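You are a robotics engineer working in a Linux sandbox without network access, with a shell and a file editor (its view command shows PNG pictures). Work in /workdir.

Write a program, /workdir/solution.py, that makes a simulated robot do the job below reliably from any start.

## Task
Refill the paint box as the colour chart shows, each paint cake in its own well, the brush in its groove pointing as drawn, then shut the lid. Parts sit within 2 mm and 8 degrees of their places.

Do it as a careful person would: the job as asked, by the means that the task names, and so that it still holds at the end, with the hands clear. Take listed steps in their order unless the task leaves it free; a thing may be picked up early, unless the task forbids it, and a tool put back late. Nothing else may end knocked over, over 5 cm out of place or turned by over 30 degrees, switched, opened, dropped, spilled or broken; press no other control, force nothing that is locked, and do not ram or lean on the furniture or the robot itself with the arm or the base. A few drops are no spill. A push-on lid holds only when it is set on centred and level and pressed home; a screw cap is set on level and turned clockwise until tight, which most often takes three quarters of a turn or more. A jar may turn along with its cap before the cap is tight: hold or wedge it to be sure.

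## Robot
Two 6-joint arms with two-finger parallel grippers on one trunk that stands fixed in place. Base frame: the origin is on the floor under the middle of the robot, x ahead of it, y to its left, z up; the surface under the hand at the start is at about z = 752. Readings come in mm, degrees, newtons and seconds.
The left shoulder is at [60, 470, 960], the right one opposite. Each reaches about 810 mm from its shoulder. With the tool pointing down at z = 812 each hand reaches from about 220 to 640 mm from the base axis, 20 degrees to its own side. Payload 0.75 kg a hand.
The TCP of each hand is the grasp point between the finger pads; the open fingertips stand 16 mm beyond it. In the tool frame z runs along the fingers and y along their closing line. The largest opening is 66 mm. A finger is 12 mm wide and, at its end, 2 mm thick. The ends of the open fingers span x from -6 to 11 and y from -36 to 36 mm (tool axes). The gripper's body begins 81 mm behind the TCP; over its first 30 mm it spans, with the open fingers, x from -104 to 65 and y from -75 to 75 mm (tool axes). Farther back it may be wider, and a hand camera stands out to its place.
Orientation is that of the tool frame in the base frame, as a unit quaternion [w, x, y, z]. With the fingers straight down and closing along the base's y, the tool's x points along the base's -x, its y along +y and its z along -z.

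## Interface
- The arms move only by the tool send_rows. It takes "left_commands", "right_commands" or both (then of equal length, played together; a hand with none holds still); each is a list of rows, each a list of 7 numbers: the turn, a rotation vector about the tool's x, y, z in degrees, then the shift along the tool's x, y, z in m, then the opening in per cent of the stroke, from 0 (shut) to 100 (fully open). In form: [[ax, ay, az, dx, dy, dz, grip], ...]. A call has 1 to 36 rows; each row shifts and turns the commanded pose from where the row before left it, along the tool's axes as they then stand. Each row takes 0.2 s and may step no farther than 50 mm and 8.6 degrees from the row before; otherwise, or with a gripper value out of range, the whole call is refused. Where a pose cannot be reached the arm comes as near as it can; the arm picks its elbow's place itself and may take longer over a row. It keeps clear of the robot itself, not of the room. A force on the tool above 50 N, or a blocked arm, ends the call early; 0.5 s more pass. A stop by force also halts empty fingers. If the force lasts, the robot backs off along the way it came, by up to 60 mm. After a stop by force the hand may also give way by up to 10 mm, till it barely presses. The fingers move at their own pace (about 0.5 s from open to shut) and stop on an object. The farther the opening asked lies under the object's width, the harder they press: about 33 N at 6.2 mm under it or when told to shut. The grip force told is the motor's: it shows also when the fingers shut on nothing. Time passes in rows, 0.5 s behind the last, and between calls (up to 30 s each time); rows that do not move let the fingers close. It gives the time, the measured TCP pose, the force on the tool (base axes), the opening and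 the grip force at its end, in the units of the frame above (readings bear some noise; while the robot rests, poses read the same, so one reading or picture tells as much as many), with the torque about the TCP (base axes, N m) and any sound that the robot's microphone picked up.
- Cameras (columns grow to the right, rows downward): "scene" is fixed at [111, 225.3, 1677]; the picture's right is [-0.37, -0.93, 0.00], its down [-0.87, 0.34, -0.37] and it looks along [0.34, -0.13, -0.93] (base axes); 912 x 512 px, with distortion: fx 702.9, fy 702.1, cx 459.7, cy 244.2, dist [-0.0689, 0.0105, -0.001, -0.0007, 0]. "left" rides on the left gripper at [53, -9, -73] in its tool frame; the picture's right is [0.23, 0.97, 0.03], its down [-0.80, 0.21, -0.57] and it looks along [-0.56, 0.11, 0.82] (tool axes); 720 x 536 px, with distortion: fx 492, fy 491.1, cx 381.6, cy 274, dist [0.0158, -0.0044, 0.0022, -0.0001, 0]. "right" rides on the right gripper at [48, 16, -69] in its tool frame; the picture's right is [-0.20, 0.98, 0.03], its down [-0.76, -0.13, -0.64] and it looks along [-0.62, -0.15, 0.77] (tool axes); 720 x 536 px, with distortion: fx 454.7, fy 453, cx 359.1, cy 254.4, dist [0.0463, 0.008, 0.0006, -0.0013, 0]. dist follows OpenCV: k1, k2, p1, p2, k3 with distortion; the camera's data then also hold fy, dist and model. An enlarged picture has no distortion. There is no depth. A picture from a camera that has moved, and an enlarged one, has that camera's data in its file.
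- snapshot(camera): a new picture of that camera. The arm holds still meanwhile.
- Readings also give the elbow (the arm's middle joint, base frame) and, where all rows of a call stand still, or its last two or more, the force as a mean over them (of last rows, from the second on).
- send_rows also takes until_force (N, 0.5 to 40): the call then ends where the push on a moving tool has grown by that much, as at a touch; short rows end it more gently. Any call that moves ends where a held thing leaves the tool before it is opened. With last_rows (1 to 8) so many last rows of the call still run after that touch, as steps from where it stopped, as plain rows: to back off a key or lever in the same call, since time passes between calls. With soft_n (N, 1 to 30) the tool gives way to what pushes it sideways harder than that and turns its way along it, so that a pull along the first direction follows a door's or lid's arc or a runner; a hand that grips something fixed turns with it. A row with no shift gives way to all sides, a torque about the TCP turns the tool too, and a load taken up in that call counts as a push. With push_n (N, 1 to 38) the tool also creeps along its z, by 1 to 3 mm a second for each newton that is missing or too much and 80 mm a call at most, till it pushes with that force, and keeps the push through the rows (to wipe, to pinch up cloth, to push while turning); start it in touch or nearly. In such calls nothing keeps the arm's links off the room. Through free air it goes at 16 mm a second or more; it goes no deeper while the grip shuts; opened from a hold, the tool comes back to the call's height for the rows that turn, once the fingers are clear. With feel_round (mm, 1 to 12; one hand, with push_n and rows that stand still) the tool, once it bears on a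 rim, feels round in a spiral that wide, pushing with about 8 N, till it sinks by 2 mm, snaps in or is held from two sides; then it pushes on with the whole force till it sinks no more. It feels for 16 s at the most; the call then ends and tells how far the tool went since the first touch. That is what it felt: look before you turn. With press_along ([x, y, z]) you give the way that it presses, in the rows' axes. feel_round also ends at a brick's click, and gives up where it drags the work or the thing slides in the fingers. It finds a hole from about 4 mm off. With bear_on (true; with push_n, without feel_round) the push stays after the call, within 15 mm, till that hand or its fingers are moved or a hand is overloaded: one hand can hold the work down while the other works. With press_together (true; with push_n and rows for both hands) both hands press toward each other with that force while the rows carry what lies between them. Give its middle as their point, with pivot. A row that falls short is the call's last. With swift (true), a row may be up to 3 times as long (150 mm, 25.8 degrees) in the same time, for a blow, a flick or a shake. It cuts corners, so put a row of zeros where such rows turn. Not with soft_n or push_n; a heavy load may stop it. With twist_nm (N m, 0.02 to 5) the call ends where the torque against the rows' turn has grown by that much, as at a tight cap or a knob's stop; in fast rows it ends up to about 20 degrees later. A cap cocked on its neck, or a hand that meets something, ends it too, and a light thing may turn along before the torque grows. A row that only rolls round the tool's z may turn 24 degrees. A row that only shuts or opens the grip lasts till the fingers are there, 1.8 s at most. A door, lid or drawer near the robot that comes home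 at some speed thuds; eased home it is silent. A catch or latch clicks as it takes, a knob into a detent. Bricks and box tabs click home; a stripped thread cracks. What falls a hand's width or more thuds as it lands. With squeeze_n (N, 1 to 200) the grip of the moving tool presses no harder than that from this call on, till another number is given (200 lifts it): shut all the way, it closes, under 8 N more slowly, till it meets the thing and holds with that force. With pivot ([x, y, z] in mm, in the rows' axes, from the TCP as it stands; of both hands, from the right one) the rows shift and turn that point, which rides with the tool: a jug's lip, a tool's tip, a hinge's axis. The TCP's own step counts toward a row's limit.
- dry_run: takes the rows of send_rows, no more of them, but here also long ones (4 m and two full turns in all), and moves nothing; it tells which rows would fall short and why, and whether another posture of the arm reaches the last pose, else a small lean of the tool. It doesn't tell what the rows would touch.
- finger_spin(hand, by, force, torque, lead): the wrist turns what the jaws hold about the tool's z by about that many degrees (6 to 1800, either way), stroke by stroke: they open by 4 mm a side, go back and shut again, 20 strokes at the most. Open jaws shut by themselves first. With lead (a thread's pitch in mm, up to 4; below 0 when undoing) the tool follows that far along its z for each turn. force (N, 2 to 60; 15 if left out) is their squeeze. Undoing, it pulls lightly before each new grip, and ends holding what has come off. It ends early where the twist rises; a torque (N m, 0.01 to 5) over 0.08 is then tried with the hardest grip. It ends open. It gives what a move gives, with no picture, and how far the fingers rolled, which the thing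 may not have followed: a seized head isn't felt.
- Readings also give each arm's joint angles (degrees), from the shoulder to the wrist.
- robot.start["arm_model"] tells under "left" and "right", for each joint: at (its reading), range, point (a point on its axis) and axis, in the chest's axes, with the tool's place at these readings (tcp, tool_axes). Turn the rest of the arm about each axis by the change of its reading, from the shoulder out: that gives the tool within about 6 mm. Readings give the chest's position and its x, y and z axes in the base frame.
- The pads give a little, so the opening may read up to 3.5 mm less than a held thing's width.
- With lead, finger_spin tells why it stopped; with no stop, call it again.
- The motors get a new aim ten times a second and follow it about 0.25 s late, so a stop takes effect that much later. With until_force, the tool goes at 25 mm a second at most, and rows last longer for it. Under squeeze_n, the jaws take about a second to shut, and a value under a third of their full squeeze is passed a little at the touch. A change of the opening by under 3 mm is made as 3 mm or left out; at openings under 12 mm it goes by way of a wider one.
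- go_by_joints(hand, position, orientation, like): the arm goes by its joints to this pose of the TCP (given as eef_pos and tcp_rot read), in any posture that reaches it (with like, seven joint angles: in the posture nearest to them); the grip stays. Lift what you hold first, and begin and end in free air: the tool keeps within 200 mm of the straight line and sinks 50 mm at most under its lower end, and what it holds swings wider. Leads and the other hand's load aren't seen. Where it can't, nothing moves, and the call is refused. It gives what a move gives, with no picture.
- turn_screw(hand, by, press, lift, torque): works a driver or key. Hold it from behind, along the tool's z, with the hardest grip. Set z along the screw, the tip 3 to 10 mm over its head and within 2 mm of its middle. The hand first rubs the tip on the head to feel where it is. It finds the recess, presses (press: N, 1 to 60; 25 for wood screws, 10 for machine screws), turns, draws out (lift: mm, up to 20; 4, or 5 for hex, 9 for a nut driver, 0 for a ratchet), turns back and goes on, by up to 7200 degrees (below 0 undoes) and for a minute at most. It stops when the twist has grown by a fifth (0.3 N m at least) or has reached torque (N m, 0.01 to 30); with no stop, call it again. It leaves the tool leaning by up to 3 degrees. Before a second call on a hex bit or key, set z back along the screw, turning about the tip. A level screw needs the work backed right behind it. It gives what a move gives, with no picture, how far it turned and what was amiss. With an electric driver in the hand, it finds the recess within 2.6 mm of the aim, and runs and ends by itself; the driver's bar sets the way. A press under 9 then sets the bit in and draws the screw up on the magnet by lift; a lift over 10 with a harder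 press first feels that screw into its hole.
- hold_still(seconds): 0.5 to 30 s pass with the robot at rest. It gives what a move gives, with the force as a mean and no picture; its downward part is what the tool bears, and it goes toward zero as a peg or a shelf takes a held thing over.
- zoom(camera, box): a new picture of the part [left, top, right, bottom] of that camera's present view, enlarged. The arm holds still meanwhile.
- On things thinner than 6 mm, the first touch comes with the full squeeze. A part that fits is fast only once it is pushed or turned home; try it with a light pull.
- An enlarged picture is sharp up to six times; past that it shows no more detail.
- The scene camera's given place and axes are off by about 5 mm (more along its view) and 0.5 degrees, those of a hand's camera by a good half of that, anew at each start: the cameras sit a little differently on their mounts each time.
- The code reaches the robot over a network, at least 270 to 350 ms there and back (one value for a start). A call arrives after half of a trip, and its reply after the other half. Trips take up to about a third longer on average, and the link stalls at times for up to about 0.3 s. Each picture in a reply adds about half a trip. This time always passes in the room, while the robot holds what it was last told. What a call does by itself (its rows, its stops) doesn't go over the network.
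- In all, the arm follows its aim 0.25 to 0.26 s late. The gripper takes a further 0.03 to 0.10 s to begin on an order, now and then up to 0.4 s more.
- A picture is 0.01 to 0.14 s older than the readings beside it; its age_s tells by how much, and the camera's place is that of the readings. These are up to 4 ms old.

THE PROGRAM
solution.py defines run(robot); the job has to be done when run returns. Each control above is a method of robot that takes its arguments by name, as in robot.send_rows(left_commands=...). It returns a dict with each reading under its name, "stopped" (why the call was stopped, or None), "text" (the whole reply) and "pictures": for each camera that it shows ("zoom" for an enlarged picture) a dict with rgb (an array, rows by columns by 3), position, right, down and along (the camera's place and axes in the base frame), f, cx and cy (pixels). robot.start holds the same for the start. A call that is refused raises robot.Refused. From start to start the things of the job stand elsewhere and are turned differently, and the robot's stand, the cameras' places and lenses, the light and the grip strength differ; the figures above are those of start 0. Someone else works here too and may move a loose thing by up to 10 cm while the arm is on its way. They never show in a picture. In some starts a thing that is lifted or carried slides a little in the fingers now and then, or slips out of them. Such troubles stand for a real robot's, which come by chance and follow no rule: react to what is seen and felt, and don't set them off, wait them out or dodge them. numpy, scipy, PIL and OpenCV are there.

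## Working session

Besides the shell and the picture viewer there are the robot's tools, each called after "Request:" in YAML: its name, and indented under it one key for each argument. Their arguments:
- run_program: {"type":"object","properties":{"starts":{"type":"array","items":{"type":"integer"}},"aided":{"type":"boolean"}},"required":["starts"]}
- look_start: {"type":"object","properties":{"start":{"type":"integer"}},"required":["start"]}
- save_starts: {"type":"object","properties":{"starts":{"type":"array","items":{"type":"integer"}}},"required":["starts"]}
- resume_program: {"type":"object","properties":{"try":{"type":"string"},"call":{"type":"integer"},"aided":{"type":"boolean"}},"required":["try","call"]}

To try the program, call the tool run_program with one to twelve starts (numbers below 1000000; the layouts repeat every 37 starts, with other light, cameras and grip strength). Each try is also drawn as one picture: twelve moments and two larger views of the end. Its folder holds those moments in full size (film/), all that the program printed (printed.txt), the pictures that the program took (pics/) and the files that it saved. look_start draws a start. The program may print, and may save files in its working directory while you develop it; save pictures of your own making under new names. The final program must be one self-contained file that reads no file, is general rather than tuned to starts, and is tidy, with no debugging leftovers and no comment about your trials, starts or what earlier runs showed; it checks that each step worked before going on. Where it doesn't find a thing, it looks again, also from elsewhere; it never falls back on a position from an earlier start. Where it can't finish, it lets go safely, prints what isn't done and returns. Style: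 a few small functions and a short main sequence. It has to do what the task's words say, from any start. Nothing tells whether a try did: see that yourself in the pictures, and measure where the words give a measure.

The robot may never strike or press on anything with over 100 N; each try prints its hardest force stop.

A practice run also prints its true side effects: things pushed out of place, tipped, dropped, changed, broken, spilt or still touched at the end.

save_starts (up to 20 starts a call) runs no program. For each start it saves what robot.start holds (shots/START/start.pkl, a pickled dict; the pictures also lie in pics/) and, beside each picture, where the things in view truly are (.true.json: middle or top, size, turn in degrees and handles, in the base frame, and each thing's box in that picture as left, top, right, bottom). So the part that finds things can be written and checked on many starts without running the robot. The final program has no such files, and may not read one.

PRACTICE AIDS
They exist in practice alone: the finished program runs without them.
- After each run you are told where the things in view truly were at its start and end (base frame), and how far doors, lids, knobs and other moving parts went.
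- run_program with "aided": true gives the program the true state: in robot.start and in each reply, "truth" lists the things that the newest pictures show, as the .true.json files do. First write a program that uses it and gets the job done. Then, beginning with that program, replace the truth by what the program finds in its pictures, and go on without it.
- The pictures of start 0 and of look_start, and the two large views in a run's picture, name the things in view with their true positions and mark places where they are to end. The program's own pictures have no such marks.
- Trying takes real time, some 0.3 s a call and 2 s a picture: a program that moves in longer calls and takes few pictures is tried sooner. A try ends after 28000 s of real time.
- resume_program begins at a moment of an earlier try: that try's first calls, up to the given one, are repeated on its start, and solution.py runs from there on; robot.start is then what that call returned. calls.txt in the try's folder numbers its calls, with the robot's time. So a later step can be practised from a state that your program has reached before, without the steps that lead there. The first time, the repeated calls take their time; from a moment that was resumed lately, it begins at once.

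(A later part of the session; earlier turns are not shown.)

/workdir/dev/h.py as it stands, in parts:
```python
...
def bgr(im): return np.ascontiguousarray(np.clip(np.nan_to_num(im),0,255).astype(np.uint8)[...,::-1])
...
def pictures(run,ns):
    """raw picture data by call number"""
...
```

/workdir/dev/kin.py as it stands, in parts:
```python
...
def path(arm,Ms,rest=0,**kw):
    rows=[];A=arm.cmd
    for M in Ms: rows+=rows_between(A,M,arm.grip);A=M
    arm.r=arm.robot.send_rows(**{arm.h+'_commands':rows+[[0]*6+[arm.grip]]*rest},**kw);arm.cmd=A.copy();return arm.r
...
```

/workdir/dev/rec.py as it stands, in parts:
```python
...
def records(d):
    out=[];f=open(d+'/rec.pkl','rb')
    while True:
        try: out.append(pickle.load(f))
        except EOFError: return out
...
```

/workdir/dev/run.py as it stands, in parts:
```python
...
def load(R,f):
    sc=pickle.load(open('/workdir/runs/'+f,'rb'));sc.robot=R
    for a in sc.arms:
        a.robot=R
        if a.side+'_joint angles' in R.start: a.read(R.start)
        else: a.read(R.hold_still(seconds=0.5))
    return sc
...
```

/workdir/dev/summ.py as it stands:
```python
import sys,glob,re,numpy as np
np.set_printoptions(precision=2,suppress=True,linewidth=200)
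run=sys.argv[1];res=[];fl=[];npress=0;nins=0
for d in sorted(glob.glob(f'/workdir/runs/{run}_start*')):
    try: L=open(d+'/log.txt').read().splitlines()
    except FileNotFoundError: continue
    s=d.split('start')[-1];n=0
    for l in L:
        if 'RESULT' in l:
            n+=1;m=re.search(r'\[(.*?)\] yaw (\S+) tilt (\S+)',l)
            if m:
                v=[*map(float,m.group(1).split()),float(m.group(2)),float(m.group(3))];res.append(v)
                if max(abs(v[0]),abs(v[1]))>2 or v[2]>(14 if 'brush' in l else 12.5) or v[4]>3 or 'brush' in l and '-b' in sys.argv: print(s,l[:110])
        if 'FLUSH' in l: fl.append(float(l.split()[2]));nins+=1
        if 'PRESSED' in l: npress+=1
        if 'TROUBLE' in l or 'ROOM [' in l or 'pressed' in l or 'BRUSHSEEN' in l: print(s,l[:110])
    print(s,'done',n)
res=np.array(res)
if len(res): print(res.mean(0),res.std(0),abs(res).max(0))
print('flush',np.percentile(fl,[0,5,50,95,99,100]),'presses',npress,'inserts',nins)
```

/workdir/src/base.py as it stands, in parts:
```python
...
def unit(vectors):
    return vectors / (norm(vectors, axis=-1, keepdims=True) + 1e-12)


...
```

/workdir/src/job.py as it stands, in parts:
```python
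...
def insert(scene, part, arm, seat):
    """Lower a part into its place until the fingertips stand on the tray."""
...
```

```bash
cd /workdir; python dev/summ.py 037 | cut -c1-220; echo; awk '/SAVED full/{f=1} f' runs/037_start47/log.txt | grep -v settle | cut -c1-170 | head -70
```

```text
10 622 ROOM [-14.14 14.14 0.00]
10 910 RESULT the brush [0.01 1.16 14.00] yaw -1 tilt 45 box [548.0, 102.0, 757.0] -114
10 914 BRUSHSEEN [-0.86 -37.07 -2.13] [-0.63 -37.16 -2.07]
10 928   pressed 16 1 [5.54 -4.00 -0.44]
10 done 13
47 846 RESULT the brush [0.53 -0.21 14.00] yaw 0 tilt 90 box [552.0, 100.0, 757.0] -112
47 850 BRUSHSEEN [-0.66 -38.55 -2.19] [-0.33 -38.50 -1.86]
47 864   pressed 16 0 [3.17 -5.13 1.45]
47 872   pressed 28 0 [9.13 -6.58 1.20]
47 879   pressed 38 0 [8.19 -4.79 1.83]
47 888   pressed 38 0 [8.87 -6.33 1.51]
47 895   pressed 38 0 [8.28 -5.80 2.37]
47 done 13
64 242 RESULT paint cake 2 [62.98 -246.17 3.00] yaw 41 tilt 0 box [388.0, 137.0, 751.0] 149
64 301 TROUBLE paint cake 7 was not gripped
64 413 TROUBLE paint cake 7 was not gripped
64 529 TROUBLE paint cake 3 was not gripped
64 893 TROUBLE paint cake 4 is not where it was
64 1063 TROUBLE paint cake 7 was not gripped
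64 done 12
72 702 RESULT the brush [0.72 -0.11 15.00] yaw -1 tilt 45 box [399.0, 74.0, 759.0] 75
72 706 BRUSHSEEN [-0.53 -37.66 -1.83] [-0.25 -37.38 -1.23]
72 720   pressed 16 0 [2.87 -3.75 2.07]
72 727   pressed 28 0 [4.87 -6.81 1.71]
72 734   pressed 38 0 [6.48 -8.38 1.69]
72 741   pressed 38 1 [5.81 -8.16 -0.45]
72 done 13
[ 1.29 -4.37 11.39  0.65  3.53] [ 8.74 34.2   1.6   5.74 15.03] [ 62.98 246.17  15.    41.    90.  ]
flush [-1.1  -0.57 -0.21  0.44  1.11  1.23] presses 64 inserts 51

851 SAVED full
853   box [-0.05 0.55 0.16 0.16 -0.20 -0.00] 0.96 0.04 0.03
853 ROOM None
853 SWEEP 1.05
855   box [0.42 -0.97 -0.35 -0.50 0.22 0.01] 0.54 0.01 0.03
861   lid [0.37 -1.16 -1.10 -2.06 0.53 0.21] 0.83 0.00
861   box [0.00 -0.00 0.00 -0.00 0.00 -0.00] 0.00 1.00 0.41
861   BOX SEARCH [22.86 -141.48 -1.81 -0.33 1.27 -3.05] 0.06 0.43 0.21
864    press 6.87 [-9.20 6.10 15.90] 0.00
864   pressed 16 0 [3.17 -5.13 1.45]
868   lid [-3.44 8.00 -0.13 -2.03 0.81 -0.19] 0.88 0.00
868   box [0.00 0.00 0.00 0.00 0.00 0.00] 0.00 1.00 0.41
868   BOX SEARCH [64.95 -35.56 13.82 -0.78 0.36 -170.90] 0.09 0.70 0.33
872    press 7.63 [-8.70 7.30 18.50] 0.00
872   pressed 28 0 [9.13 -6.58 1.20]
876   lid [-7.54 12.12 0.38 -3.20 0.93 -4.09] 0.86 0.00
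876   box [0.99 4.28 -0.01 0.00 -0.01 4.30] 0.04 0.96 0.40
876   BOX SEARCH [-87.21 -50.38 14.25 -2.80 1.72 8.42] 0.07 0.85 0.33
879    press 4.80 [-10.10 7.90 20.20] 0.00
879   pressed 38 0 [8.19 -4.79 1.83]
881    re-anchor [0.05 -0.65 1.15 0.19 -0.94 -0.12]
884   lid [-8.83 11.02 1.17 -3.36 0.48 -5.12] 1.00 0.00
884   box [1.27 5.67 6.91 0.01 0.07 3.99] 0.03 0.97 0.41
884   BOX SEARCH [29.10 -60.31 -3.26 0.23 3.12 7.94] 0.07 0.93 0.34
888    press 6.29 [-10.00 8.50 19.00] 0.00
888   pressed 38 0 [8.87 -6.33 1.51]
892   lid [-5.51 7.89 0.10 -3.02 0.90 -0.78] 0.89 0.00
892   box [0.98 -0.00 -0.24 -0.00 -0.00 -0.03] 0.00 1.00 0.41
892   BOX SEARCH [-119.30 -26.43 -3.90 -2.62 0.30 0.59] 0.12 0.72 0.33
895    press 1.54 [-10.90 9.30 21.00] 0.00
895   pressed 38 0 [8.28 -5.80 2.37]
899   lid [-6.92 10.89 -0.58 -2.57 0.08 -1.38] 0.78 0.00
899   box [-0.29 6.22 8.27 0.01 -0.01 1.52] 0.05 0.95 0.41
899   BOX SEARCH [94.08 -30.98 -14.85 2.35 -1.60 -177.90] 0.11 0.89 0.32
```

```bash
cd /workdir; grep -n -E "survey|found|candidate|matched|TROUBLE|SAVED (found|cakes|full)|brush drawn" runs/037_start64/log.txt | cut -c1-150 | head -130
```

```text
1:37 brush drawn 0 75
2:45 survey 0.21 0.96
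3:47 matched 1.00
4:47 candidate [333.33 298.09 744.64] 0.71 0.03 0.19 0.61
5:47 found the brush [333.33 298.09 744.64] 0.19
6:50 matched 0.80
7:50 candidate [305.21 -78.29 746.66] 1.63 0.02 0.88 0.88
8:52 matched 0.77
9:52 candidate [382.51 -129.24 746.58] 1.10 0.04 0.20 0.20
10:54 matched 0.62
11:54 candidate [452.90 -58.52 747.55] 0.78 0.03 0.22 0.22
12:56 matched 0.47
13:56 candidate [381.95 -44.85 747.04] 1.36 0.05 0.10 0.10
14:56 matched 0.93
15:56 candidate [349.20 -102.11 747.25] 1.24 0.15 0.33 0.33
16:58 matched 0.76
17:58 candidate [335.27 -183.66 746.58] 1.13 0.05 0.09 0.09
18:58 matched 0.80
19:58 candidate [389.54 -90.27 746.68] 0.79 0.04 0.24 0.24
20:58 matched 0.74
21:58 candidate [378.62 -193.92 746.68] 0.84 0.04 0.09 0.09
22:60 matched 0.60
23:60 candidate [443.30 -198.75 746.74] 0.64 0.04 0.20 0.20
24:60 matched 0.82
25:60 candidate [339.46 -55.40 747.09] 0.59 0.04 0.26 0.26
26:62 matched 0.31
27:62 candidate [533.79 -385.95 746.73] 0.21 0.54 0.29 0.29
28:64 matched 0.62
29:64 candidate [452.58 -11.57 746.41] 0.27 0.04 0.10 0.10
30:64 matched 0.92
31:64 candidate [442.71 -135.07 746.89] 0.39 0.03 0.05 0.05
32:64 matched 0.85
33:64 matched 0.25
34:64 matched 0.07
35:64 found paint cake 8 [382.51 -129.24 746.58] 0.20
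36:64 found paint cake 7 [452.90 -58.52 747.55] 0.22
37:64 found paint cake 1 [381.95 -44.85 747.04] 0.10
38:64 found paint cake 5 [349.20 -102.11 747.25] 0.33
39:64 found paint cake 6 [335.27 -183.66 746.58] 0.12
40:64 found paint cake 3 [389.54 -90.27 746.68] 0.24
41:64 found paint cake 12 [378.62 -193.92 746.68] 0.09
42:64 found paint cake 4 [443.30 -198.75 746.74] 0.20
43:64 found paint cake 2 [339.46 -55.40 747.09] 0.26
44:64 found paint cake 10 [452.58 -11.57 746.41] 0.10
45:64 found paint cake 11 [442.71 -135.07 746.89] 0.05
46:65 SAVED found
47:89 matched 0.81
48:89 candidate [305.08 -77.84 746.80] 1.65 0.02 0.90 0.90
49:91 matched 0.10
50:93 matched 0.33
51:93 candidate [378.11 -410.74 746.53] 0.03 0.05 0.30 0.30
52:95 matched 0.17
53:97 matched 0.81
54:97 matched 0.40
55:97 candidate [535.62 -385.03 746.66] 0.19 0.27 0.26 0.26
56:97 found paint cake 1 [381.95 -44.85 747.04] 0.10
57:97 found paint cake 2 [339.46 -55.40 747.09] 0.26
58:97 found paint cake 3 [389.54 -90.27 746.68] 0.24
59:97 found paint cake 4 [443.30 -198.75 746.74] 0.20
60:97 found paint cake 5 [349.20 -102.11 747.25] 0.33
61:97 found paint cake 6 [335.27 -183.66 746.58] 0.12
62:97 found paint cake 7 [452.90 -58.52 747.55] 0.22
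63:97 found paint cake 8 [382.51 -129.24 746.58] 0.20
64:97 found paint cake 10 [452.58 -11.57 746.41] 0.10
65:97 found paint cake 11 [442.71 -135.07 746.89] 0.05
66:97 found paint cake 12 [378.62 -193.92 746.68] 0.09
67:121 matched 0.80
68:121 candidate [305.17 -77.99 746.68] 1.63 0.02 0.87 0.87
69:123 matched 0.80
70:125 matched 0.08
71:127 matched 0.07
72:127 matched 0.57
73:127 found paint cake 1 [381.95 -44.85 747.04] 0.10
74:127 found paint cake 2 [339.46 -55.40 747.09] 0.26
75:127 found paint cake 3 [389.54 -90.27 746.68] 0.24
76:127 found paint cake 4 [443.30 -198.75 746.74] 0.20
77:127 found paint cake 5 [349.20 -102.11 747.25] 0.33
78:127 found paint cake 6 [335.27 -183.66 746.58] 0.12
79:127 found paint cake 7 [452.90 -58.52 747.55] 0.22
80:127 found paint cake 8 [382.51 -129.24 746.58] 0.20
81:127 found paint cake 10 [452.58 -11.57 746.41] 0.10
82:127 found paint cake 11 [442.71 -135.07 746.89] 0.05
83:127 found paint cake 12 [378.62 -193.92 746.68] 0.09
238:301 TROUBLE paint cake 7 was not gripped
240:314 matched 0.65
241:314 candidate [304.56 -78.17 747.51] 1.60 0.02 1.29 1.29
242:316 matched 0.66
243:316 candidate [450.76 -62.02 747.37] 0.79 0.03 0.22 0.22
244:319 matched 0.12
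245:319 found paint cake 3 [389.54 -90.27 746.68] 0.24
246:319 found paint cake 4 [443.30 -198.75 746.74] 0.20
247:319 found paint cake 5 [349.20 -102.11 747.25] 0.33
248:319 found paint cake 6 [335.27 -183.66 746.58] 0.12
249:319 found paint cake 8 [382.51 -129.24 746.58] 0.20
250:319 found paint cake 11 [442.71 -135.07 746.89] 0.05
251:319 found paint cake 12 [378.62 -193.92 746.68] 0.09
252:319 found paint cake 7 [450.76 -62.02 747.37] 0.22
254:345 matched 0.80
255:345 candidate [305.03 -77.86 746.93] 1.59 0.02 1.29 1.29
256:347 matched 0.00
257:349 matched 0.03
258:351 matched 0.67
259:351 matched 0.67
260:353 matched 0.22
261:353 matched 0.24
262:355 matched 0.34
263:355 candidate [262.61 -267.81 746.44] 0.12 0.12 0.20 0.20
264:355 found paint cake 3 [389.54 -90.27 746.68] 0.24
265:355 found paint cake 4 [443.30 -198.75 746.74] 0.20
266:355 found paint cake 5 [349.20 -102.11 747.25] 0.33
267:355 found paint cake 6 [335.27 -183.66 746.58] 0.12
268:355 found paint cake 7 [450.76 -62.02 747.37] 0.22
269:355 found paint cake 8 [382.51 -129.24 746.58] 0.20
270:355 found paint cake 11 [442.71 -135.07 746.89] 0.05
271:355 found paint cake 12 [378.62 -193.92 746.68] 0.09
312:413 TROUBLE paint cake 7 was not gripped
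314:426 matched 0.65
315:426 candidate [304.67 -78.01 747.57] 1.65 0.02 1.34 1.34
316:428 matched 0.64
317:428 candidate [450.38 -63.98 747.40] 0.79 0.03 0.22 0.22
318:431 matched 0.48
319:431 candidate [545.15 484.00 746.67] 0.03 0.01 0.52 0.52
320:434 matched 0.56
321:434 found paint cake 3 [389.54 -90.27 746.68] 0.24
322:434 found paint cake 4 [443.30 -198.75 746.74] 0.20
323:434 found paint cake 5 [349.20 -102.11 747.25] 0.33
324:434 found paint cake 6 [335.27 -183.66 746.58] 0.12
325:434 found paint cake 8 [382.51 -129.24 746.58] 0.20
326:434 found paint cake 11 [442.71 -135.07 746.89] 0.05
327:434 found paint cake 12 [378.62 -193.92 746.68] 0.09
```

```bash
cd /workdir; cat dev/h.py dev/rec.py dev/dbg.py; cat t53.py; ls runs/037_start64 | head -20; ls runs/037_start64/pics | sed -n 15,40p
```

```text
import sys;sys.path[:0]=['/workdir/src','/workdir/dev','/workdir']
import rec,job,see,base,dbg,pickle,glob,time,os
from job import *
from mont import mont
def bgr(im): return np.ascontiguousarray(np.clip(np.nan_to_num(im),0,255).astype(np.uint8)[...,::-1])
def draw(im,p,pose,E,c=(0,255,0),k=1,o=(0,0)):
    for u in p.pixels(apply(inv(p.pose)@pose,E[:,:3])):
        if abs(u).max()<5000: cv2.circle(im,tuple((((u-o+.5)*k-.5)*16).astype(int).tolist()),12,c,-1,cv2.LINE_AA,4)
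    return im
N=['white','yellow','scarlet','crimson','bright blue','dark blue','light green','dark green','ochre','light brown','dark brown','black']
def truescene(s):
    class R: start=pickle.load(open(f'/workdir/shots/{s}/start.pkl','rb'))
    sc=Scene(R);t=rec.layout(s);b=t['watercolour paint box'];c=t['colour chart']
    sc.scale=b['size'][0]/142;sc.table=b['foot_top_z'][0];sc.palette=np.ones((12,3))
    sc.box=shift(*b['centre'][:2],sc.table+13*sc.scale)@turn(Z*rad(b['yaw']-180))@shift(y=3.2*sc.scale)
    sc.chart=shift(*c['centre'][:2],sc.table+135.3)@turn(Z*rad(c['yaw']))@turn(X*CHART_LEAN)
    sc.parts=[Cake(sc,i) for i in range(12)]+[Brush(sc,np.pi)]
    for p,n in zip(sc.parts,[n+' paint cake' for n in N]+['pocket paintbrush']):
        if n in t: p.pose=shift(*t[n]['centre'][:2],sc.table+p.size[2]/2)@turn(Z*rad(t[n]['yaw']))
    return sc
def pictures(run,ns):
    """raw picture data by call number"""
    d='/workdir/runs/'+run;R=[r for r in rec.records(d) if not isinstance(r[2],str)]
    files=sorted([f for f in glob.glob(d+'/pics/*.png') if not os.path.basename(f).startswith('000_')],key=lambda f:int(os.path.basename(f).split('_')[0]));k=0;out={};mv=R[0][2]
    for n,(name,kw,r) in enumerate(R):
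        if n==0: continue
        if 'left_eef_pos' in r: mv=r
        for c,p in r['pictures'].items():
            if n in ns: out[n]=(c,dict(p,rgb=cv2.imread(files[k])[...,::-1].copy()),mv,r.get('truth',[]))
            k+=1
    return out
def metas(run):
    out=[];f=open(f'/workdir/runs/{run}/meta.pkl','rb')
    while True:
        try: out.append(pickle.load(f))
        except EOFError: return out
def rebuild(run,pick,tag='found'):
    sc=pickle.load(open(f'/workdir/runs/{run}/scene_{tag}.pkl','rb'));M=[m for m in metas(run) if pick(m)];P=pictures(run,{m['n'] for m in M})
    for m in M:
        c,data,mv,T=P[m['n']];a=copy.copy(sc.arms[c=='right']);a.__dict__.update(m['arm'])
        if m['box'] is not None: sc.box=m['box'];sc.well_colours=m['well_colours']
        m['truth']={t['name']:t for t in T}
        yield sc,m,Picture(a,data)
import pickle,glob,os,cv2,numpy as np,time
np.set_printoptions(precision=2,suppress=True,linewidth=220,floatmode='fixed')
def strip(r):
    r=dict(r);r['pictures']={k:{a:b for a,b in p.items() if a!='rgb'} for k,p in r.get('pictures',{}).items()};return r
class Rec:
    def __init__(s,robot):
        s._r=robot;s.start=robot.start;s.Refused=robot.Refused;s.f=open('rec.pkl','wb');s.n=0;pickle.dump(('start',{},strip(s.start)),s.f)
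    def __getattr__(s,name):
        def call(**kw):
            try: r=getattr(s._r,name)(**kw)
            except s.Refused as e:
                pickle.dump((name,kw,str(e)),s.f);s.f.flush();raise
            s.n+=1;s.last=r;pickle.dump((name,kw,strip(r)),s.f);s.f.flush();return r
        return call
def records(d):
    out=[];f=open(d+'/rec.pkl','rb')
    while True:
        try: out.append(pickle.load(f))
        except EOFError: return out
class End(BaseException): pass
class Replay:
    class Refused(Exception): pass
    def __init__(s,d):
        s.d=d;s.R=records(d);s.i=0;s.n=0
        s.files=sorted([f for f in glob.glob(d+'/pics/*.png') if not os.path.basename(f).startswith('000_')],key=lambda f:int(os.path.basename(f).split('_')[0]));s.k=0
        s.start=s.lastmove=s.R[0][2]
        for c,p in s.start['pictures'].items(): p['rgb']=cv2.imread(f'{d}/pics/000_{c}.png')[...,::-1].copy()
    def __getattr__(s,name):
        def call(**kw):
            while True:
                s.i+=1
                if s.i>=len(s.R): raise End('end')
                n,k,r=s.R[s.i];pic=n in('snapshot','zoom')
                if pic==(name in('snapshot','zoom')): break
                if pic: s.i-=1;return s.lastmove
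            if not pic and not isinstance(r,str): s.lastmove=r
            if isinstance(r,str): raise s.Refused(r)
            s.n+=1;r=dict(r);r['pictures']={c:dict(p) for c,p in r['pictures'].items()}
            for c,p in r['pictures'].items(): s.file=s.files[s.k];p['rgb']=cv2.imread(s.file)[...,::-1].copy();s.k+=1
            s.last=r;return r
        return call
def layout(s):
    import json
    T={}
    for c in ['scene','left','right']:
        for t in json.load(open(f'/workdir/shots/{s%37}/pics/000_{c}.true.json'))['things']: T[t['name']]=t
    return T
def changes(d,tol=2):
    last={}
    for i,(n,k,r) in enumerate(records(d)):
        if isinstance(r,str): continue
        if 'left_eef_pos' in r: mv=r
        for t in r.get('truth',[]):
            o=last.get(t['name']);last[t['name']]=(i,t)
            if o and (np.abs(np.subtract(o[1]['centre'],t['centre'])).max()>=tol): print(o[0],'->',i,t['name'],o[1]['centre'],t['centre'],t.get('yaw'),t.get('tilt'),'L',np.round(mv['left_eef_pos']),'R',np.round(mv['right_eef_pos']),mv['clock'])
import numpy as np,cv2,os,pickle
LOG=None;R=None;SHOW=True;META=None
def fmt(a):
    if isinstance(a,(float,np.floating)): return '%.2f'%a
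    if isinstance(a,np.ndarray): return '['+' '.join('%.2f'%x for x in a.ravel())+']'
    return str(a)
def note(*a):
    t=('%d '%R.n if R else '')+' '.join(fmt(x) for x in a)
    if LOG: LOG.write(t+'\n');LOG.flush()
    else: print(t)
def show(tag,p,*items,scene=None,part=None):
    global META
    if not SHOW or R is None: return
    META=META or open('meta.pkl','wb');a=p.arm
    pickle.dump(dict(n=R.n,tag=tag,side=a.side,arm=dict(offset=a.offset,mount=a.mount,given_mount=a.given_mount,white=a.white,load=a.load,width=p.width),poses=[i[0] for i in items],
        box=scene and scene.box,well_colours=scene and scene.well_colours.copy(),part=part and scene.parts.index(part),done=scene and [q.done for q in scene.parts]),META);META.flush()
    im=np.ascontiguousarray(np.uint8(np.clip(p.rgb,0,255))[...,::-1]);im=cv2.resize(im,None,fx=2,fy=2,interpolation=cv2.INTER_CUBIC)
    for (pose,E),c in zip(items,[(0,255,0),(255,0,255),(0,255,255)]):
        V=np.linalg.inv(p.pose)@pose
        for u in p.pixels(E[:,:3]@V[:3,:3].T+V[:3,3]):
            if abs(u).max()<5000: cv2.circle(im,tuple((((u+.5)*2-.5)*16).astype(int).tolist()),16,c,-1,cv2.LINE_AA,4)
    os.makedirs('dbg',exist_ok=True);cv2.imwrite('dbg/%04d_%s.jpg'%(R.n,tag),im,[1,85])
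import sys;sys.path.insert(0,'dev')
from h import *
for f in sorted(sum([glob.glob(f'runs/{r}*/scene_found.pkl') for r in sys.argv[1:]],[])):
    try: sc=pickle.load(open(f,'rb'))
    except Exception as e: print(f,e);continue
    P=sc.parts[:12]
    if any(p.looks is None for p in P): print(f,'missing',[p.name for p in P if p.looks is None]);continue
    C=np.array([[mismatch(q,p.looks)**2 for q in P] for p in P]);out=[]
    for i,j in itertools.combinations(range(12),2):
        gap=norm(tone(P[i].colour)-tone(P[j].colour))
        out.append(((C[i,j]+C[j,i]-C[i,i]-C[j,j])/(2*gap),gap,N[i],N[j]))
    out.sort();print(f[5:17],'mis',np.round(np.sqrt(np.diag(C)),2),' | '.join('%.2f/%.2f %s-%s'%o for o in out[:2]))
calls.txt
dbg
film
film.png
log.txt
meta.pkl
pics
printed.txt
rec.pkl
scene_1006.pkl
scene_1120.pkl
scene_1157.pkl
scene_127.pkl
scene_162.pkl
scene_207.pkl
scene_242.pkl
scene_355.pkl
scene_468.pkl
scene_577.pkl
scene_636.pkl
018_right.json
018_right.png
020_right.json
020_right.png
023_right.json
023_right.png
025_right.json
025_right.png
028_right.json
028_right.png
030_right.json
030_right.png
034_left.json
034_left.png
037_left.json
037_left.png
039_left.json
039_left.png
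042_left.json
042_left.png
044_left.json
044_left.png
047_left.json
047_left.png
050_left.json
050_left.png
```

```bash
cd /workdir; python t53.py 02 03 2>/dev/null | cut -c1-200 | tail -50; cat > t59.py <<'E'
import sys;sys.path.insert(0,'dev')
from h import *
run='037_start64'
sc=pickle.load(open(f'runs/{run}/scene_found.pkl','rb'))
print([a.white for a in sc.arms]);print(np.c_[sc.palette,[p.looks if p.looks is not None else [0,0,0] for p in sc.parts[:12]]])
P=pictures(run,set(range(0,66)))
print({n:v[0] for n,v in P.items()})
ims=[bgr(P[n][1]['rgb']) for n in P if n in (50,56)]+[bgr(P[n][1]['rgb']) for n in list(P)[1:2]+list(P)[4:5]]
cv2.imwrite('v.png',np.vstack([np.hstack(ims[:2]),np.hstack(ims[2:4])]))
E
python t59.py
```

```text
[array([155.56, 147.88, 153.52], dtype=float32), array([183.65, 198.42, 198.35], dtype=float32)]
[[0.97 0.93 0.89 1.28 1.24 1.22]
 [0.97 0.84 0.16 0.98 0.63 0.18]
 [0.82 0.23 0.19 1.17 0.23 0.20]
 [0.56 0.17 0.21 0.81 0.19 0.32]
 [0.17 0.17 0.33 0.16 0.20 0.57]
 [0.17 0.17 0.24 0.19 0.22 0.34]
 [0.28 0.57 0.24 0.29 0.79 0.24]
 [0.16 0.25 0.21 0.15 0.35 0.27]
 [0.73 0.51 0.22 0.00 0.00 0.00]
 [0.50 0.28 0.23 0.66 0.33 0.27]
 [0.37 0.27 0.24 0.47 0.33 0.30]
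 [0.19 0.20 0.22 0.24 0.27 0.30]]
{5: 'left', 7: 'left', 9: 'left', 12: 'right', 14: 'right', 16: 'right', 18: 'right', 20: 'right', 22: 'right', 24: 'right', 27: 'left', 29: 'left', 31: 'left', 33: 'left', 35: 'left', 37: 'left', 39: 'left', 41: 'left', 43: 'left', 45: 'left', 47: 'left', 50: 'right', 52: 'right', 54: 'right', 56: 'right', 58: 'right', 60: 'right', 62: 'right', 64: 'right'}
```

View /workdir/v.png

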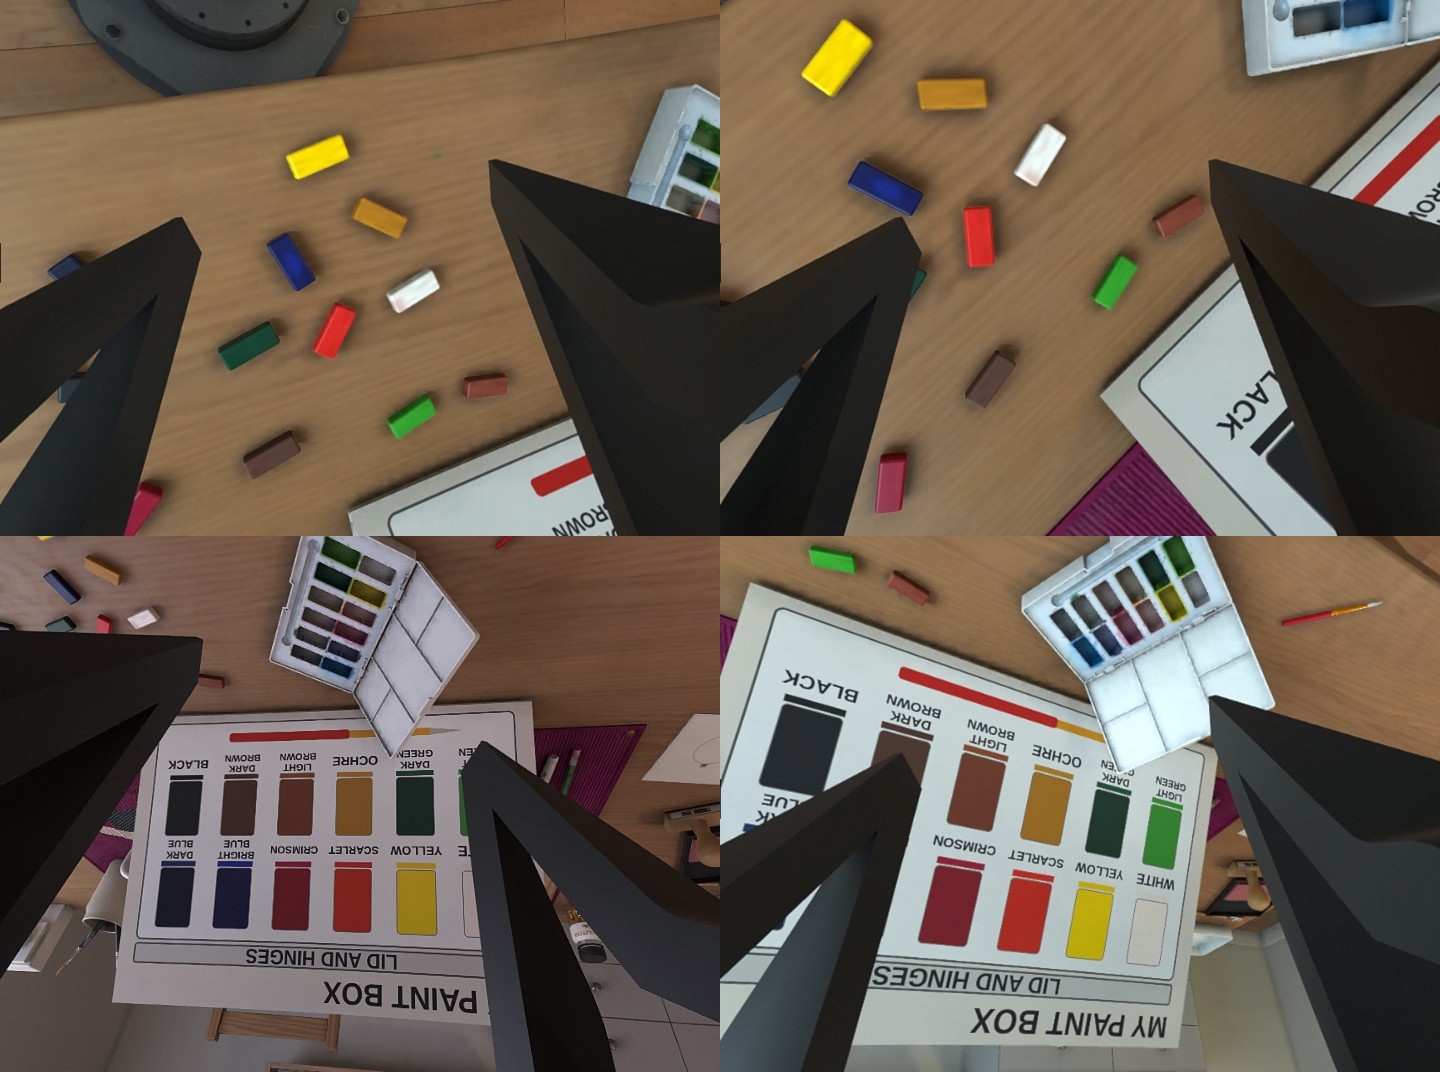

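```bash
cd /workdir; cat > t60.py <<'E'
import sys;sys.path.insert(0,'dev')
from h import *
for d in sorted(glob.glob('runs/0[23]*')):
    if not os.path.exists(d+'/rec.pkl'): continue
    R=[r for r in rec.records(d) if not isinstance(r[2],str)];mv=R[0][2]
    for n,(name,kw,r) in enumerate(R):
        if kw.get('push_n',0)>10:
            s='left' if 'left_commands' in kw else 'right';sh=np.array([60,470 if s=='left' else -470,960])
            p=np.array(r[s+'_eef_pos']);u=unit((p-sh)[:2]);F=np.array(r[s+'_ft_force']);dp=p-mv[s+'_eef_pos']
            print(d[5:],n,s,kw['push_n'],'r %.0f'%norm((p-sh)[:2]),'Frad %.1f Fz %.1f'%(F[:2]@u,F[2]),'drad %.1f dz %.1f'%(dp[:2]@u,dp[2]),np.delete(r[s+'_joint angles'],2),r.get('heard'),'%.1f'%(r['clock']-mv['clock']))
            last=r
            if d.endswith('037_start47'): txt=r['text']
        if 'left_eef_pos' in r: mv=r
print(txt[:1500])
E
python t60.py | cut -c1-400
```

```text
025_start29 897 left 12 r 622 Frad -6.3 Fz 13.1 drad 3.3 dz -0.8 [ 44.00  61.40  42.10   7.50  65.80 147.90] None 2.0
025_start29 898 left 12 r 622 Frad -7.7 Fz 12.8 drad 0.1 dz 0.0 [ 44.00  61.40  42.10   7.50  65.70 147.90] None 2.1
025_start29 899 left 20 r 628 Frad -2.0 Fz 16.0 drad 6.1 dz -2.7 [ 44.30  61.80  42.00   7.90  63.70 147.60] click 2.0
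025_start29 900 left 20 r 622 Frad 6.9 Fz 11.2 drad -5.5 dz -23.1 [ 44.40  63.80  42.30   7.80  63.00 147.50] None 2.1
025_start29 901 left 20 r 623 Frad -16.0 Fz 21.9 drad 0.1 dz -0.1 [ 44.40  63.80  42.30   7.80  62.90 147.40] None 2.1
026_start0 64 left 16 r 468 Frad -5.1 Fz 20.3 drad 4.8 dz -5.0 [41.40 36.40 89.40  0.00 54.60 39.50] click 2.0
026_start0 69 left 28 r 472 Frad -12.6 Fz 29.1 drad 7.6 dz -6.1 [41.50 36.40 89.60  0.00 53.30 39.30] None 2.0
026_start0 74 left 38 r 474 Frad -12.0 Fz 32.8 drad 11.0 dz -5.3 [41.60 36.30 89.70  0.00 52.50 39.50] None 2.0
026_start0 79 left 38 r 463 Frad -10.3 Fz 25.0 drad 7.1 dz -17.4 [42.20 36.40 92.10  0.10 50.90 40.20] None 2.0
026_start12 64 left 16 r 569 Frad -7.7 Fz 18.1 drad 4.9 dz -3.9 [43.40 55.30 53.10 -0.10 70.50 40.30] click 2.0
026_start12 69 left 28 r 572 Frad -12.1 Fz 23.2 drad 6.3 dz -9.0 [43.60 55.60 52.60 -0.10 70.20 40.30] None 2.0
026_start12 74 left 38 r 572 Frad -10.5 Fz 25.0 drad 7.6 dz -6.3 [43.50 55.10 53.60  0.00 69.20 40.30] None 2.1
026_start12 79 left 38 r 559 Frad -1.3 Fz 10.2 drad 2.4 dz -27.1 [43.30 54.80 57.90  0.20 66.50 40.20] None 2.1
026_start20 62 left 16 r 423 Frad -4.8 Fz 18.7 drad 3.3 dz -7.5 [ 35.40  30.10 102.90   0.00  46.80  34.10] click 2.1
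026_start20 67 left 28 r 427 Frad -10.7 Fz 31.7 drad 7.3 dz -7.9 [ 35.40  30.20 102.70  -0.10  45.80  34.10] None 2.1
026_start20 72 left 38 r 429 Frad -11.8 Fz 36.7 drad 11.0 dz -7.4 [ 35.60  30.00 103.10   0.20  44.50  34.20] None 2.1
026_start20 77 left 38 r 423 Frad -12.5 Fz 36.2 drad 10.9 dz -8.4 [ 36.40  29.50 104.20   0.00  44.40  35.00] None 2.1
026_start29 61 left 16 r 434 Frad -4.7 Fz 19.8 drad 2.6 dz -6.6 [ 30.10  31.80 100.20   1.80  47.50  30.90] click 2.1
026_start29 66 left 28 r 434 Frad -11.8 Fz 31.6 drad 2.0 dz -7.6 [ 29.90  31.70 100.50   1.70  47.00  30.80] None 2.1
026_start29 71 left 38 r 438 Frad -15.2 Fz 38.9 drad 4.8 dz -7.4 [30.20 32.00 99.90  1.70 46.50 30.50] None 2.1
026_start29 76 left 38 r 443 Frad -15.9 Fz 40.2 drad 5.1 dz -7.9 [31.10 32.70 98.60  1.60 47.30 31.90] None 2.1
026_start5 64 left 16 r 545 Frad -5.5 Fz 19.7 drad 0.3 dz -6.5 [33.50 49.80 62.90  0.50 67.10 35.50] None 2.0
026_start5 69 left 28 r 546 Frad -11.6 Fz 25.6 drad 2.9 dz -7.4 [33.50 49.80 63.40  0.20 66.10 35.60] click 2.0
026_start5 74 left 38 r 546 Frad -12.4 Fz 30.9 drad 4.1 dz -7.8 [33.60 49.40 64.00  0.50 65.40 35.90] None 2.0
026_start5 79 left 38 r 538 Frad -18.1 Fz 31.9 drad 2.9 dz -8.7 [34.20 48.10 66.70  0.50 64.50 36.40] None 2.0
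026_start8 64 left 16 r 497 Frad -9.2 Fz 19.4 drad 3.4 dz -5.3 [33.50 41.50 80.90  3.90 57.60 40.90] click 2.0
026_start8 69 left 28 r 500 Frad -14.9 Fz 28.1 drad 5.5 dz -7.5 [33.50 41.70 80.60  4.20 57.20 40.70] None 2.0
026_start8 74 left 38 r 505 Frad -15.3 Fz 31.4 drad 8.1 dz -7.0 [33.40 42.20 79.70  4.00 56.90 40.60] None 2.0
026_start8 79 left 38 r 510 Frad -11.4 Fz 30.4 drad 9.3 dz -6.9 [32.50 42.80 78.60  4.10 57.20 54.50] None 2.1
027_start11 623 left 16 r 403 Frad -4.2 Fz 20.3 drad 2.5 dz -7.3 [ 40.90  26.00 108.10   1.80  45.20  42.00] click 2.0
027_start12 1061 left 16 r 526 Frad -2.9 Fz 18.4 drad 4.0 dz -7.8 [36.80 45.60 72.30  0.20 60.80 33.70] click 2.0
027_start2 859 left 16 r 398 Frad -4.6 Fz 21.1 drad 3.1 dz -7.7 [ 28.50  25.30 110.10   3.10  43.40  29.50] click 2.0
027_start24 860 left 16 r 519 Frad -6.5 Fz 20.0 drad 0.9 dz -8.4 [43.40 43.80 75.90 -0.20 58.10 43.50] click 2.1
027_start31 862 left 16 r 505 Frad -5.3 Fz 18.6 drad 4.0 dz -6.9 [31.00 39.40 81.90  4.60 55.20 32.40] click 2.0
027_start4 595 left 16 r 360 Frad -5.1 Fz 16.5 drad 4.0 dz -5.0 [ 18.50  23.40 116.10   2.70  42.80  21.40] None 2.0
027_start4 602 left 28 r 368 Frad -11.2 Fz 33.5 drad 6.5 dz -5.9 [ 18.60  23.90 115.40   2.30  41.70  21.90] None 2.0
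027_start4 609 left 38 r 378 Frad -11.1 Fz 37.1 drad 9.8 dz -7.9 [ 18.30  25.10 113.70   2.90  41.50  21.60] click 2.1
027_start8 736 left 16 r 503 Frad -7.3 Fz 19.9 drad 3.1 dz -6.6 [32.80 42.40 79.20  4.20 58.10 40.30] click 2.0
027_start9 823 left 16 r 480 Frad -4.0 Fz 19.5 drad 4.9 dz -9.3 [45.30 40.00 84.40 -0.30 57.40 45.20] click 2.1
028_start20 9 left 15 r 453 Frad -3.6 Fz 16.0 drad 0.9 dz -0.2 [37.40 34.70 94.60 -0.10 50.40 42.30] None 2.1
030_start20 15 left 25 r 458 Frad -10.6 Fz 27.5 drad 6.0 dz 0.0 [37.40 35.00 94.20  0.10 49.50 42.30] None 2.1
032_start13 655 left 16 r 494 Frad -4.0 Fz 19.5 drad 3.8 dz -5.7 [46.30 39.80 82.60 -0.30 56.60 46.30] click 2.0
032_start17 663 left 16 r 546 Frad -4.0 Fz 18.2 drad 4.6 dz -4.8 [39.50 47.20 66.80  0.00 62.80 37.80] None 2.0
032_start17 670 left 28 r 547 Frad -8.5 Fz 26.5 drad 6.8 dz -7.4 [39.70 47.40 67.10  0.00 61.70 38.00] click 2.0
032_start18 641 left 16 r 426 Frad -5.7 Fz 21.6 drad 1.5 dz -7.2 [ 32.60  31.10 100.70  -0.50  49.50  30.40] click 2.0
032_start20 666 left 16 r 423 Frad -5.7 Fz 20.5 drad 3.6 dz -8.4 [ 35.90  30.00 103.00   0.00  46.40  34.50] click 2.0
032_start21 719 left 16 r 386 Frad -3.9 Fz 17.2 drad 0.3 dz -4.7 [ 18.90  23.90 111.70   1.70  44.40  21.60] None 2.1
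032_start21 726 left 28 r 389 Frad -10.6 Fz 32.9 drad 1.1 dz -6.0 [ 18.70  24.30 111.50   2.30  43.70  20.80] click 2.1
032_start23 694 left 16 r 501 Frad -1.3 Fz 16.6 drad 5.9 dz -7.3 [44.40 39.10 83.20  3.60 54.40 44.20] click 2.1
032_start6 676 left 16 r 405 Frad -5.6 Fz 19.8 drad 0.5 dz -4.9 [ 46.00  26.60 108.80  -3.70  42.70  42.50] None 2.0
032_start6 683 left 28 r 403 Frad -12.3 Fz 34.1 drad -1.4 dz -5.9 [ 45.80  26.70 108.70  -3.50  43.20  41.80] None 2.0
032_start6 690 left 38 r 405 Frad -16.6 Fz 46.1 drad 0.8 dz -8.9 [ 46.10  26.90 109.10  -3.80  42.00  42.60] click 2.1
036_start14 832 left 16 r 591 Frad -11.0 Fz 17.7 drad 4.7 dz -7.2 [42.70 53.60 55.00 -7.10 63.00 48.30] click 2.0
036_start16 732 left 16 r 592 Frad -9.4 Fz 16.0 drad 5.7 dz -7.2 [ 52.40  54.90  52.50 -11.20  65.70  56.80] click 2.0
036_start27 861 left 16 r 472 Frad -5.4 Fz 17.6 drad 5.0 dz -6.2 [47.00 37.70 89.20 -0.90 52.80 51.10] click 2.2
036_start30 729 left 16 r 353 Frad -3.2 Fz 20.3 drad 1.2 dz -8.9 [ 51.50  19.80 119.80   2.20  40.00  57.40] click 2.0
036_start32 700 left 16 r 497 Frad -3.5 Fz 18.0 drad 5.2 dz -4.6 [47.00 37.90 84.30 -7.00 54.80 43.60] None 2.2
036_start32 707 left 28 r 506 Frad -7.1 Fz 24.4 drad 9.4 dz -6.0 [47.10 38.90 82.80 -7.40 54.00 44.50] click 2.1
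036_start35 762 left 16 r 526 Frad -6.3 Fz 18.1 drad 6.4 dz -8.3 [50.50 44.90 72.50  3.60 61.00 49.00] click 2.0
036_start36 673 left 16 r 409 Frad -3.9 Fz 20.7 drad 1.4 dz -7.8 [ 37.20  29.20 106.40   4.60  44.40  36.10] click 2.0
037_start10 928 left 16 r 632 Frad -9.1 Fz 14.7 drad 6.5 dz -7.9 [ 34.00  55.50  56.50  11.30  47.10 147.80] click 2.1
037_start47 864 left 16 r 634 Frad -11.0 Fz 15.9 drad 5.9 dz -6.9 [ 33.90  55.90  55.20  11.50  48.20 147.30] None 2.0
037_start47 872 left 28 r 650 Frad -11.3 Fz 18.5 drad 10.1 dz -7.6 [  40.40   58.50   50.40  -14.40   48.70 -147.50] None 2.1
037_start47 879 left 38 r 666 Frad -12.8 Fz 20.2 drad 9.9 dz -4.8 [38.10 62.30 42.10 -6.00 51.40 10.80] None 2.0
037_start47 888 left 38 r 678 Frad -13.1 Fz 19.0 drad 10.5 dz -6.3 [  41.20   60.50   49.90  -23.50   39.20 -140.20] None 2.0
037_start47 895 left 38 r 694 Frad -14.3 Fz 21.0 drad 12.4 dz -1.5 [ 44.80  67.10  39.10 -40.50  46.90  65.60] None 2.1
037_start72 720 left 16 r 507 Frad -5.8 Fz 19.5 drad 4.2 dz -5.7 [49.30 41.80 78.10  3.50 59.40 47.80] None 2.0
037_start72 727 left 28 r 516 Frad -9.5 Fz 26.5 drad 8.2 dz -6.0 [49.20 42.50 76.80  3.80 58.50 47.60] None 2.1
037_start72 734 left 38 r 525 Frad -11.3 Fz 28.6 drad 10.9 dz -5.2 [49.40 44.00 73.90  3.70 59.60 48.00] None 2.1
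037_start72 741 left 38 r 532 Frad -11.7 Fz 27.0 drad 10.4 dz -6.7 [49.80 45.50 71.50  3.70 60.70 48.20] click 2.1
clock: 1775.1
left_eef_pos: [614.8, 52.4, 794.0]
left_tcp_rot: [0.372, 0.004, 0.928, -0.008]
left_ft_force: [-10.9, 9.3, 21.0]
left_mean force: [-10.22, 9.17, 13.27]
left_torque: [0.11, 0.14, 0.01]
left_grip_width: 0.0
left_finger_force: 17.0
left_joint angles: [44.8, 67.1, 0.0, 39.1, -40.5, 46.9, 65.6]
left_elbow: [271.9, 259.0, 1022.1]
right_eef_pos: [298.6, -470.6, 1019.2]
right_tcp_rot: [-0.004, -0.003, 1.0, -0.001]
right_ft_force: [0.3, 0.6, -2.7]
right_mean force: [0.3, 1.2, -2.72]
right_torque: [-0.09, -0.08, -0.09]
right_grip_width: 39.0
right_finger_force: 0.0
right_joint angles: [-0.1, -21.9, 0.0, 119.8, -0.1, 82.6, -0.5]
right_elbow: [3.2, -470.1, 1261.1]
left joints allow a turn about the tool's z of: [240.0, -110.0]
chest position: [-0.3, -0.0, 960.0]
chest axes: [[1.0, 0.0, 0.0005], [0.0, 1.0, -0.0001], [-0.0005, 0.0001, 1.0]]
```

```bash
cd /workdir; awk '$1>=242 && $1<=302' runs/037_start64/log.txt | cut -c1-150 | head -70
```

```text
242 RESULT paint cake 2 [62.98 -246.17 3.00] yaw 41 tilt 0 box [388.0, 137.0, 751.0] 149
242 SAVED 242
242 CARRY paint cake 7 1.79 left 11.05 22.00 True [0.00 -0.00 0.00] 1.25 0.54
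244   track [-0.63 1.15 0.05 0.49] 0.72 0.28 0.12 0.65
244   box [2.04 -0.92 0.52 0.29 -0.35 -0.29] 0.75 0.06 0.02
246   track [-0.34 0.12 0.04 -0.27] 0.76 0.24 0.08 0.65
247    settle [-1.62 1.26 -2.51 0.05 0.23 0.02]
248    press 2.29 [-6.60 8.20 7.90] 25.00
248   felt 0.11 0.40 [-1.47 0.45 -3.66 -0.21 0.21 0.01]
249   track [0.37 0.82 -0.03 -0.07] 0.76 0.24 0.08 0.63
251    settle [0.61 1.36 -1.26 0.12 0.12 -0.08]
252    settle [-0.37 2.16 -2.91 0.33 0.31 0.06]
253    settle [-0.50 0.95 -1.21 0.34 0.28 -0.04]
254    settle [-0.18 0.08 0.07 -0.06 -0.03 -0.13]
256   shut 10.40 11.05 [-0.00 -1.69 2.30]
259   track [0.33 -0.19 -0.03 -0.01] 0.79 0.21 0.08 0.63
260    settle [-0.14 1.26 -1.13 0.20 0.02 -0.04]
261    settle [-0.02 0.67 0.32 -0.04 0.11 0.32]
263   shut 10.40 11.05 [-0.00 -1.10 1.49]
266   track [-0.01 -0.37 -0.04 0.15] 0.80 0.20 0.08 0.63
267    settle [0.05 1.62 -1.11 0.19 -0.07 0.02]
268    settle [-1.54 3.05 -3.12 0.77 0.48 0.16]
269    settle [0.27 0.64 0.98 0.26 0.01 0.12]
270    settle [0.04 0.90 -1.12 0.22 0.08 0.22]
271    settle [0.64 -0.10 0.31 0.07 -0.12 0.07]
273   shut 10.40 11.05 [-0.00 -1.18 1.50]
276   track [-0.18 -1.33 0.00 0.02] 0.82 0.18 0.09 0.63
277    settle [-0.55 3.12 -2.94 0.54 0.33 0.02]
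278    settle [-0.81 0.07 1.27 -0.05 -0.08 -0.13]
279    settle [0.53 2.74 -2.74 0.51 0.10 -0.03]
280    settle [-0.06 2.48 -2.74 0.52 0.14 -0.01]
281    settle [-0.34 2.50 -2.89 0.77 0.26 0.02]
282    settle [0.24 -0.48 1.75 0.11 0.07 0.13]
283    settle [-0.28 -0.58 0.27 0.00 0.03 0.02]
285   shut 10.40 11.05 [-0.00 -0.47 2.46]
288   track [0.17 -0.15 -0.04 0.04] 0.74 0.26 0.08 0.63
289    settle [-0.44 0.38 0.30 -0.06 -0.11 -0.13]
291   shut 10.40 11.05 [-0.00 -2.28 3.18]
294   track [0.14 -0.58 -0.05 0.05] 0.79 0.21 0.08 0.64
295    settle [-0.62 2.37 -2.72 0.41 0.17 -0.10]
296    settle [-0.21 1.99 -2.16 0.56 0.02 -0.13]
297    settle [0.37 0.30 0.73 0.12 0.01 0.22]
299   shut 10.40 11.05 [-0.00 -2.28 3.31]
301 TROUBLE paint cake 7 was not gripped
```

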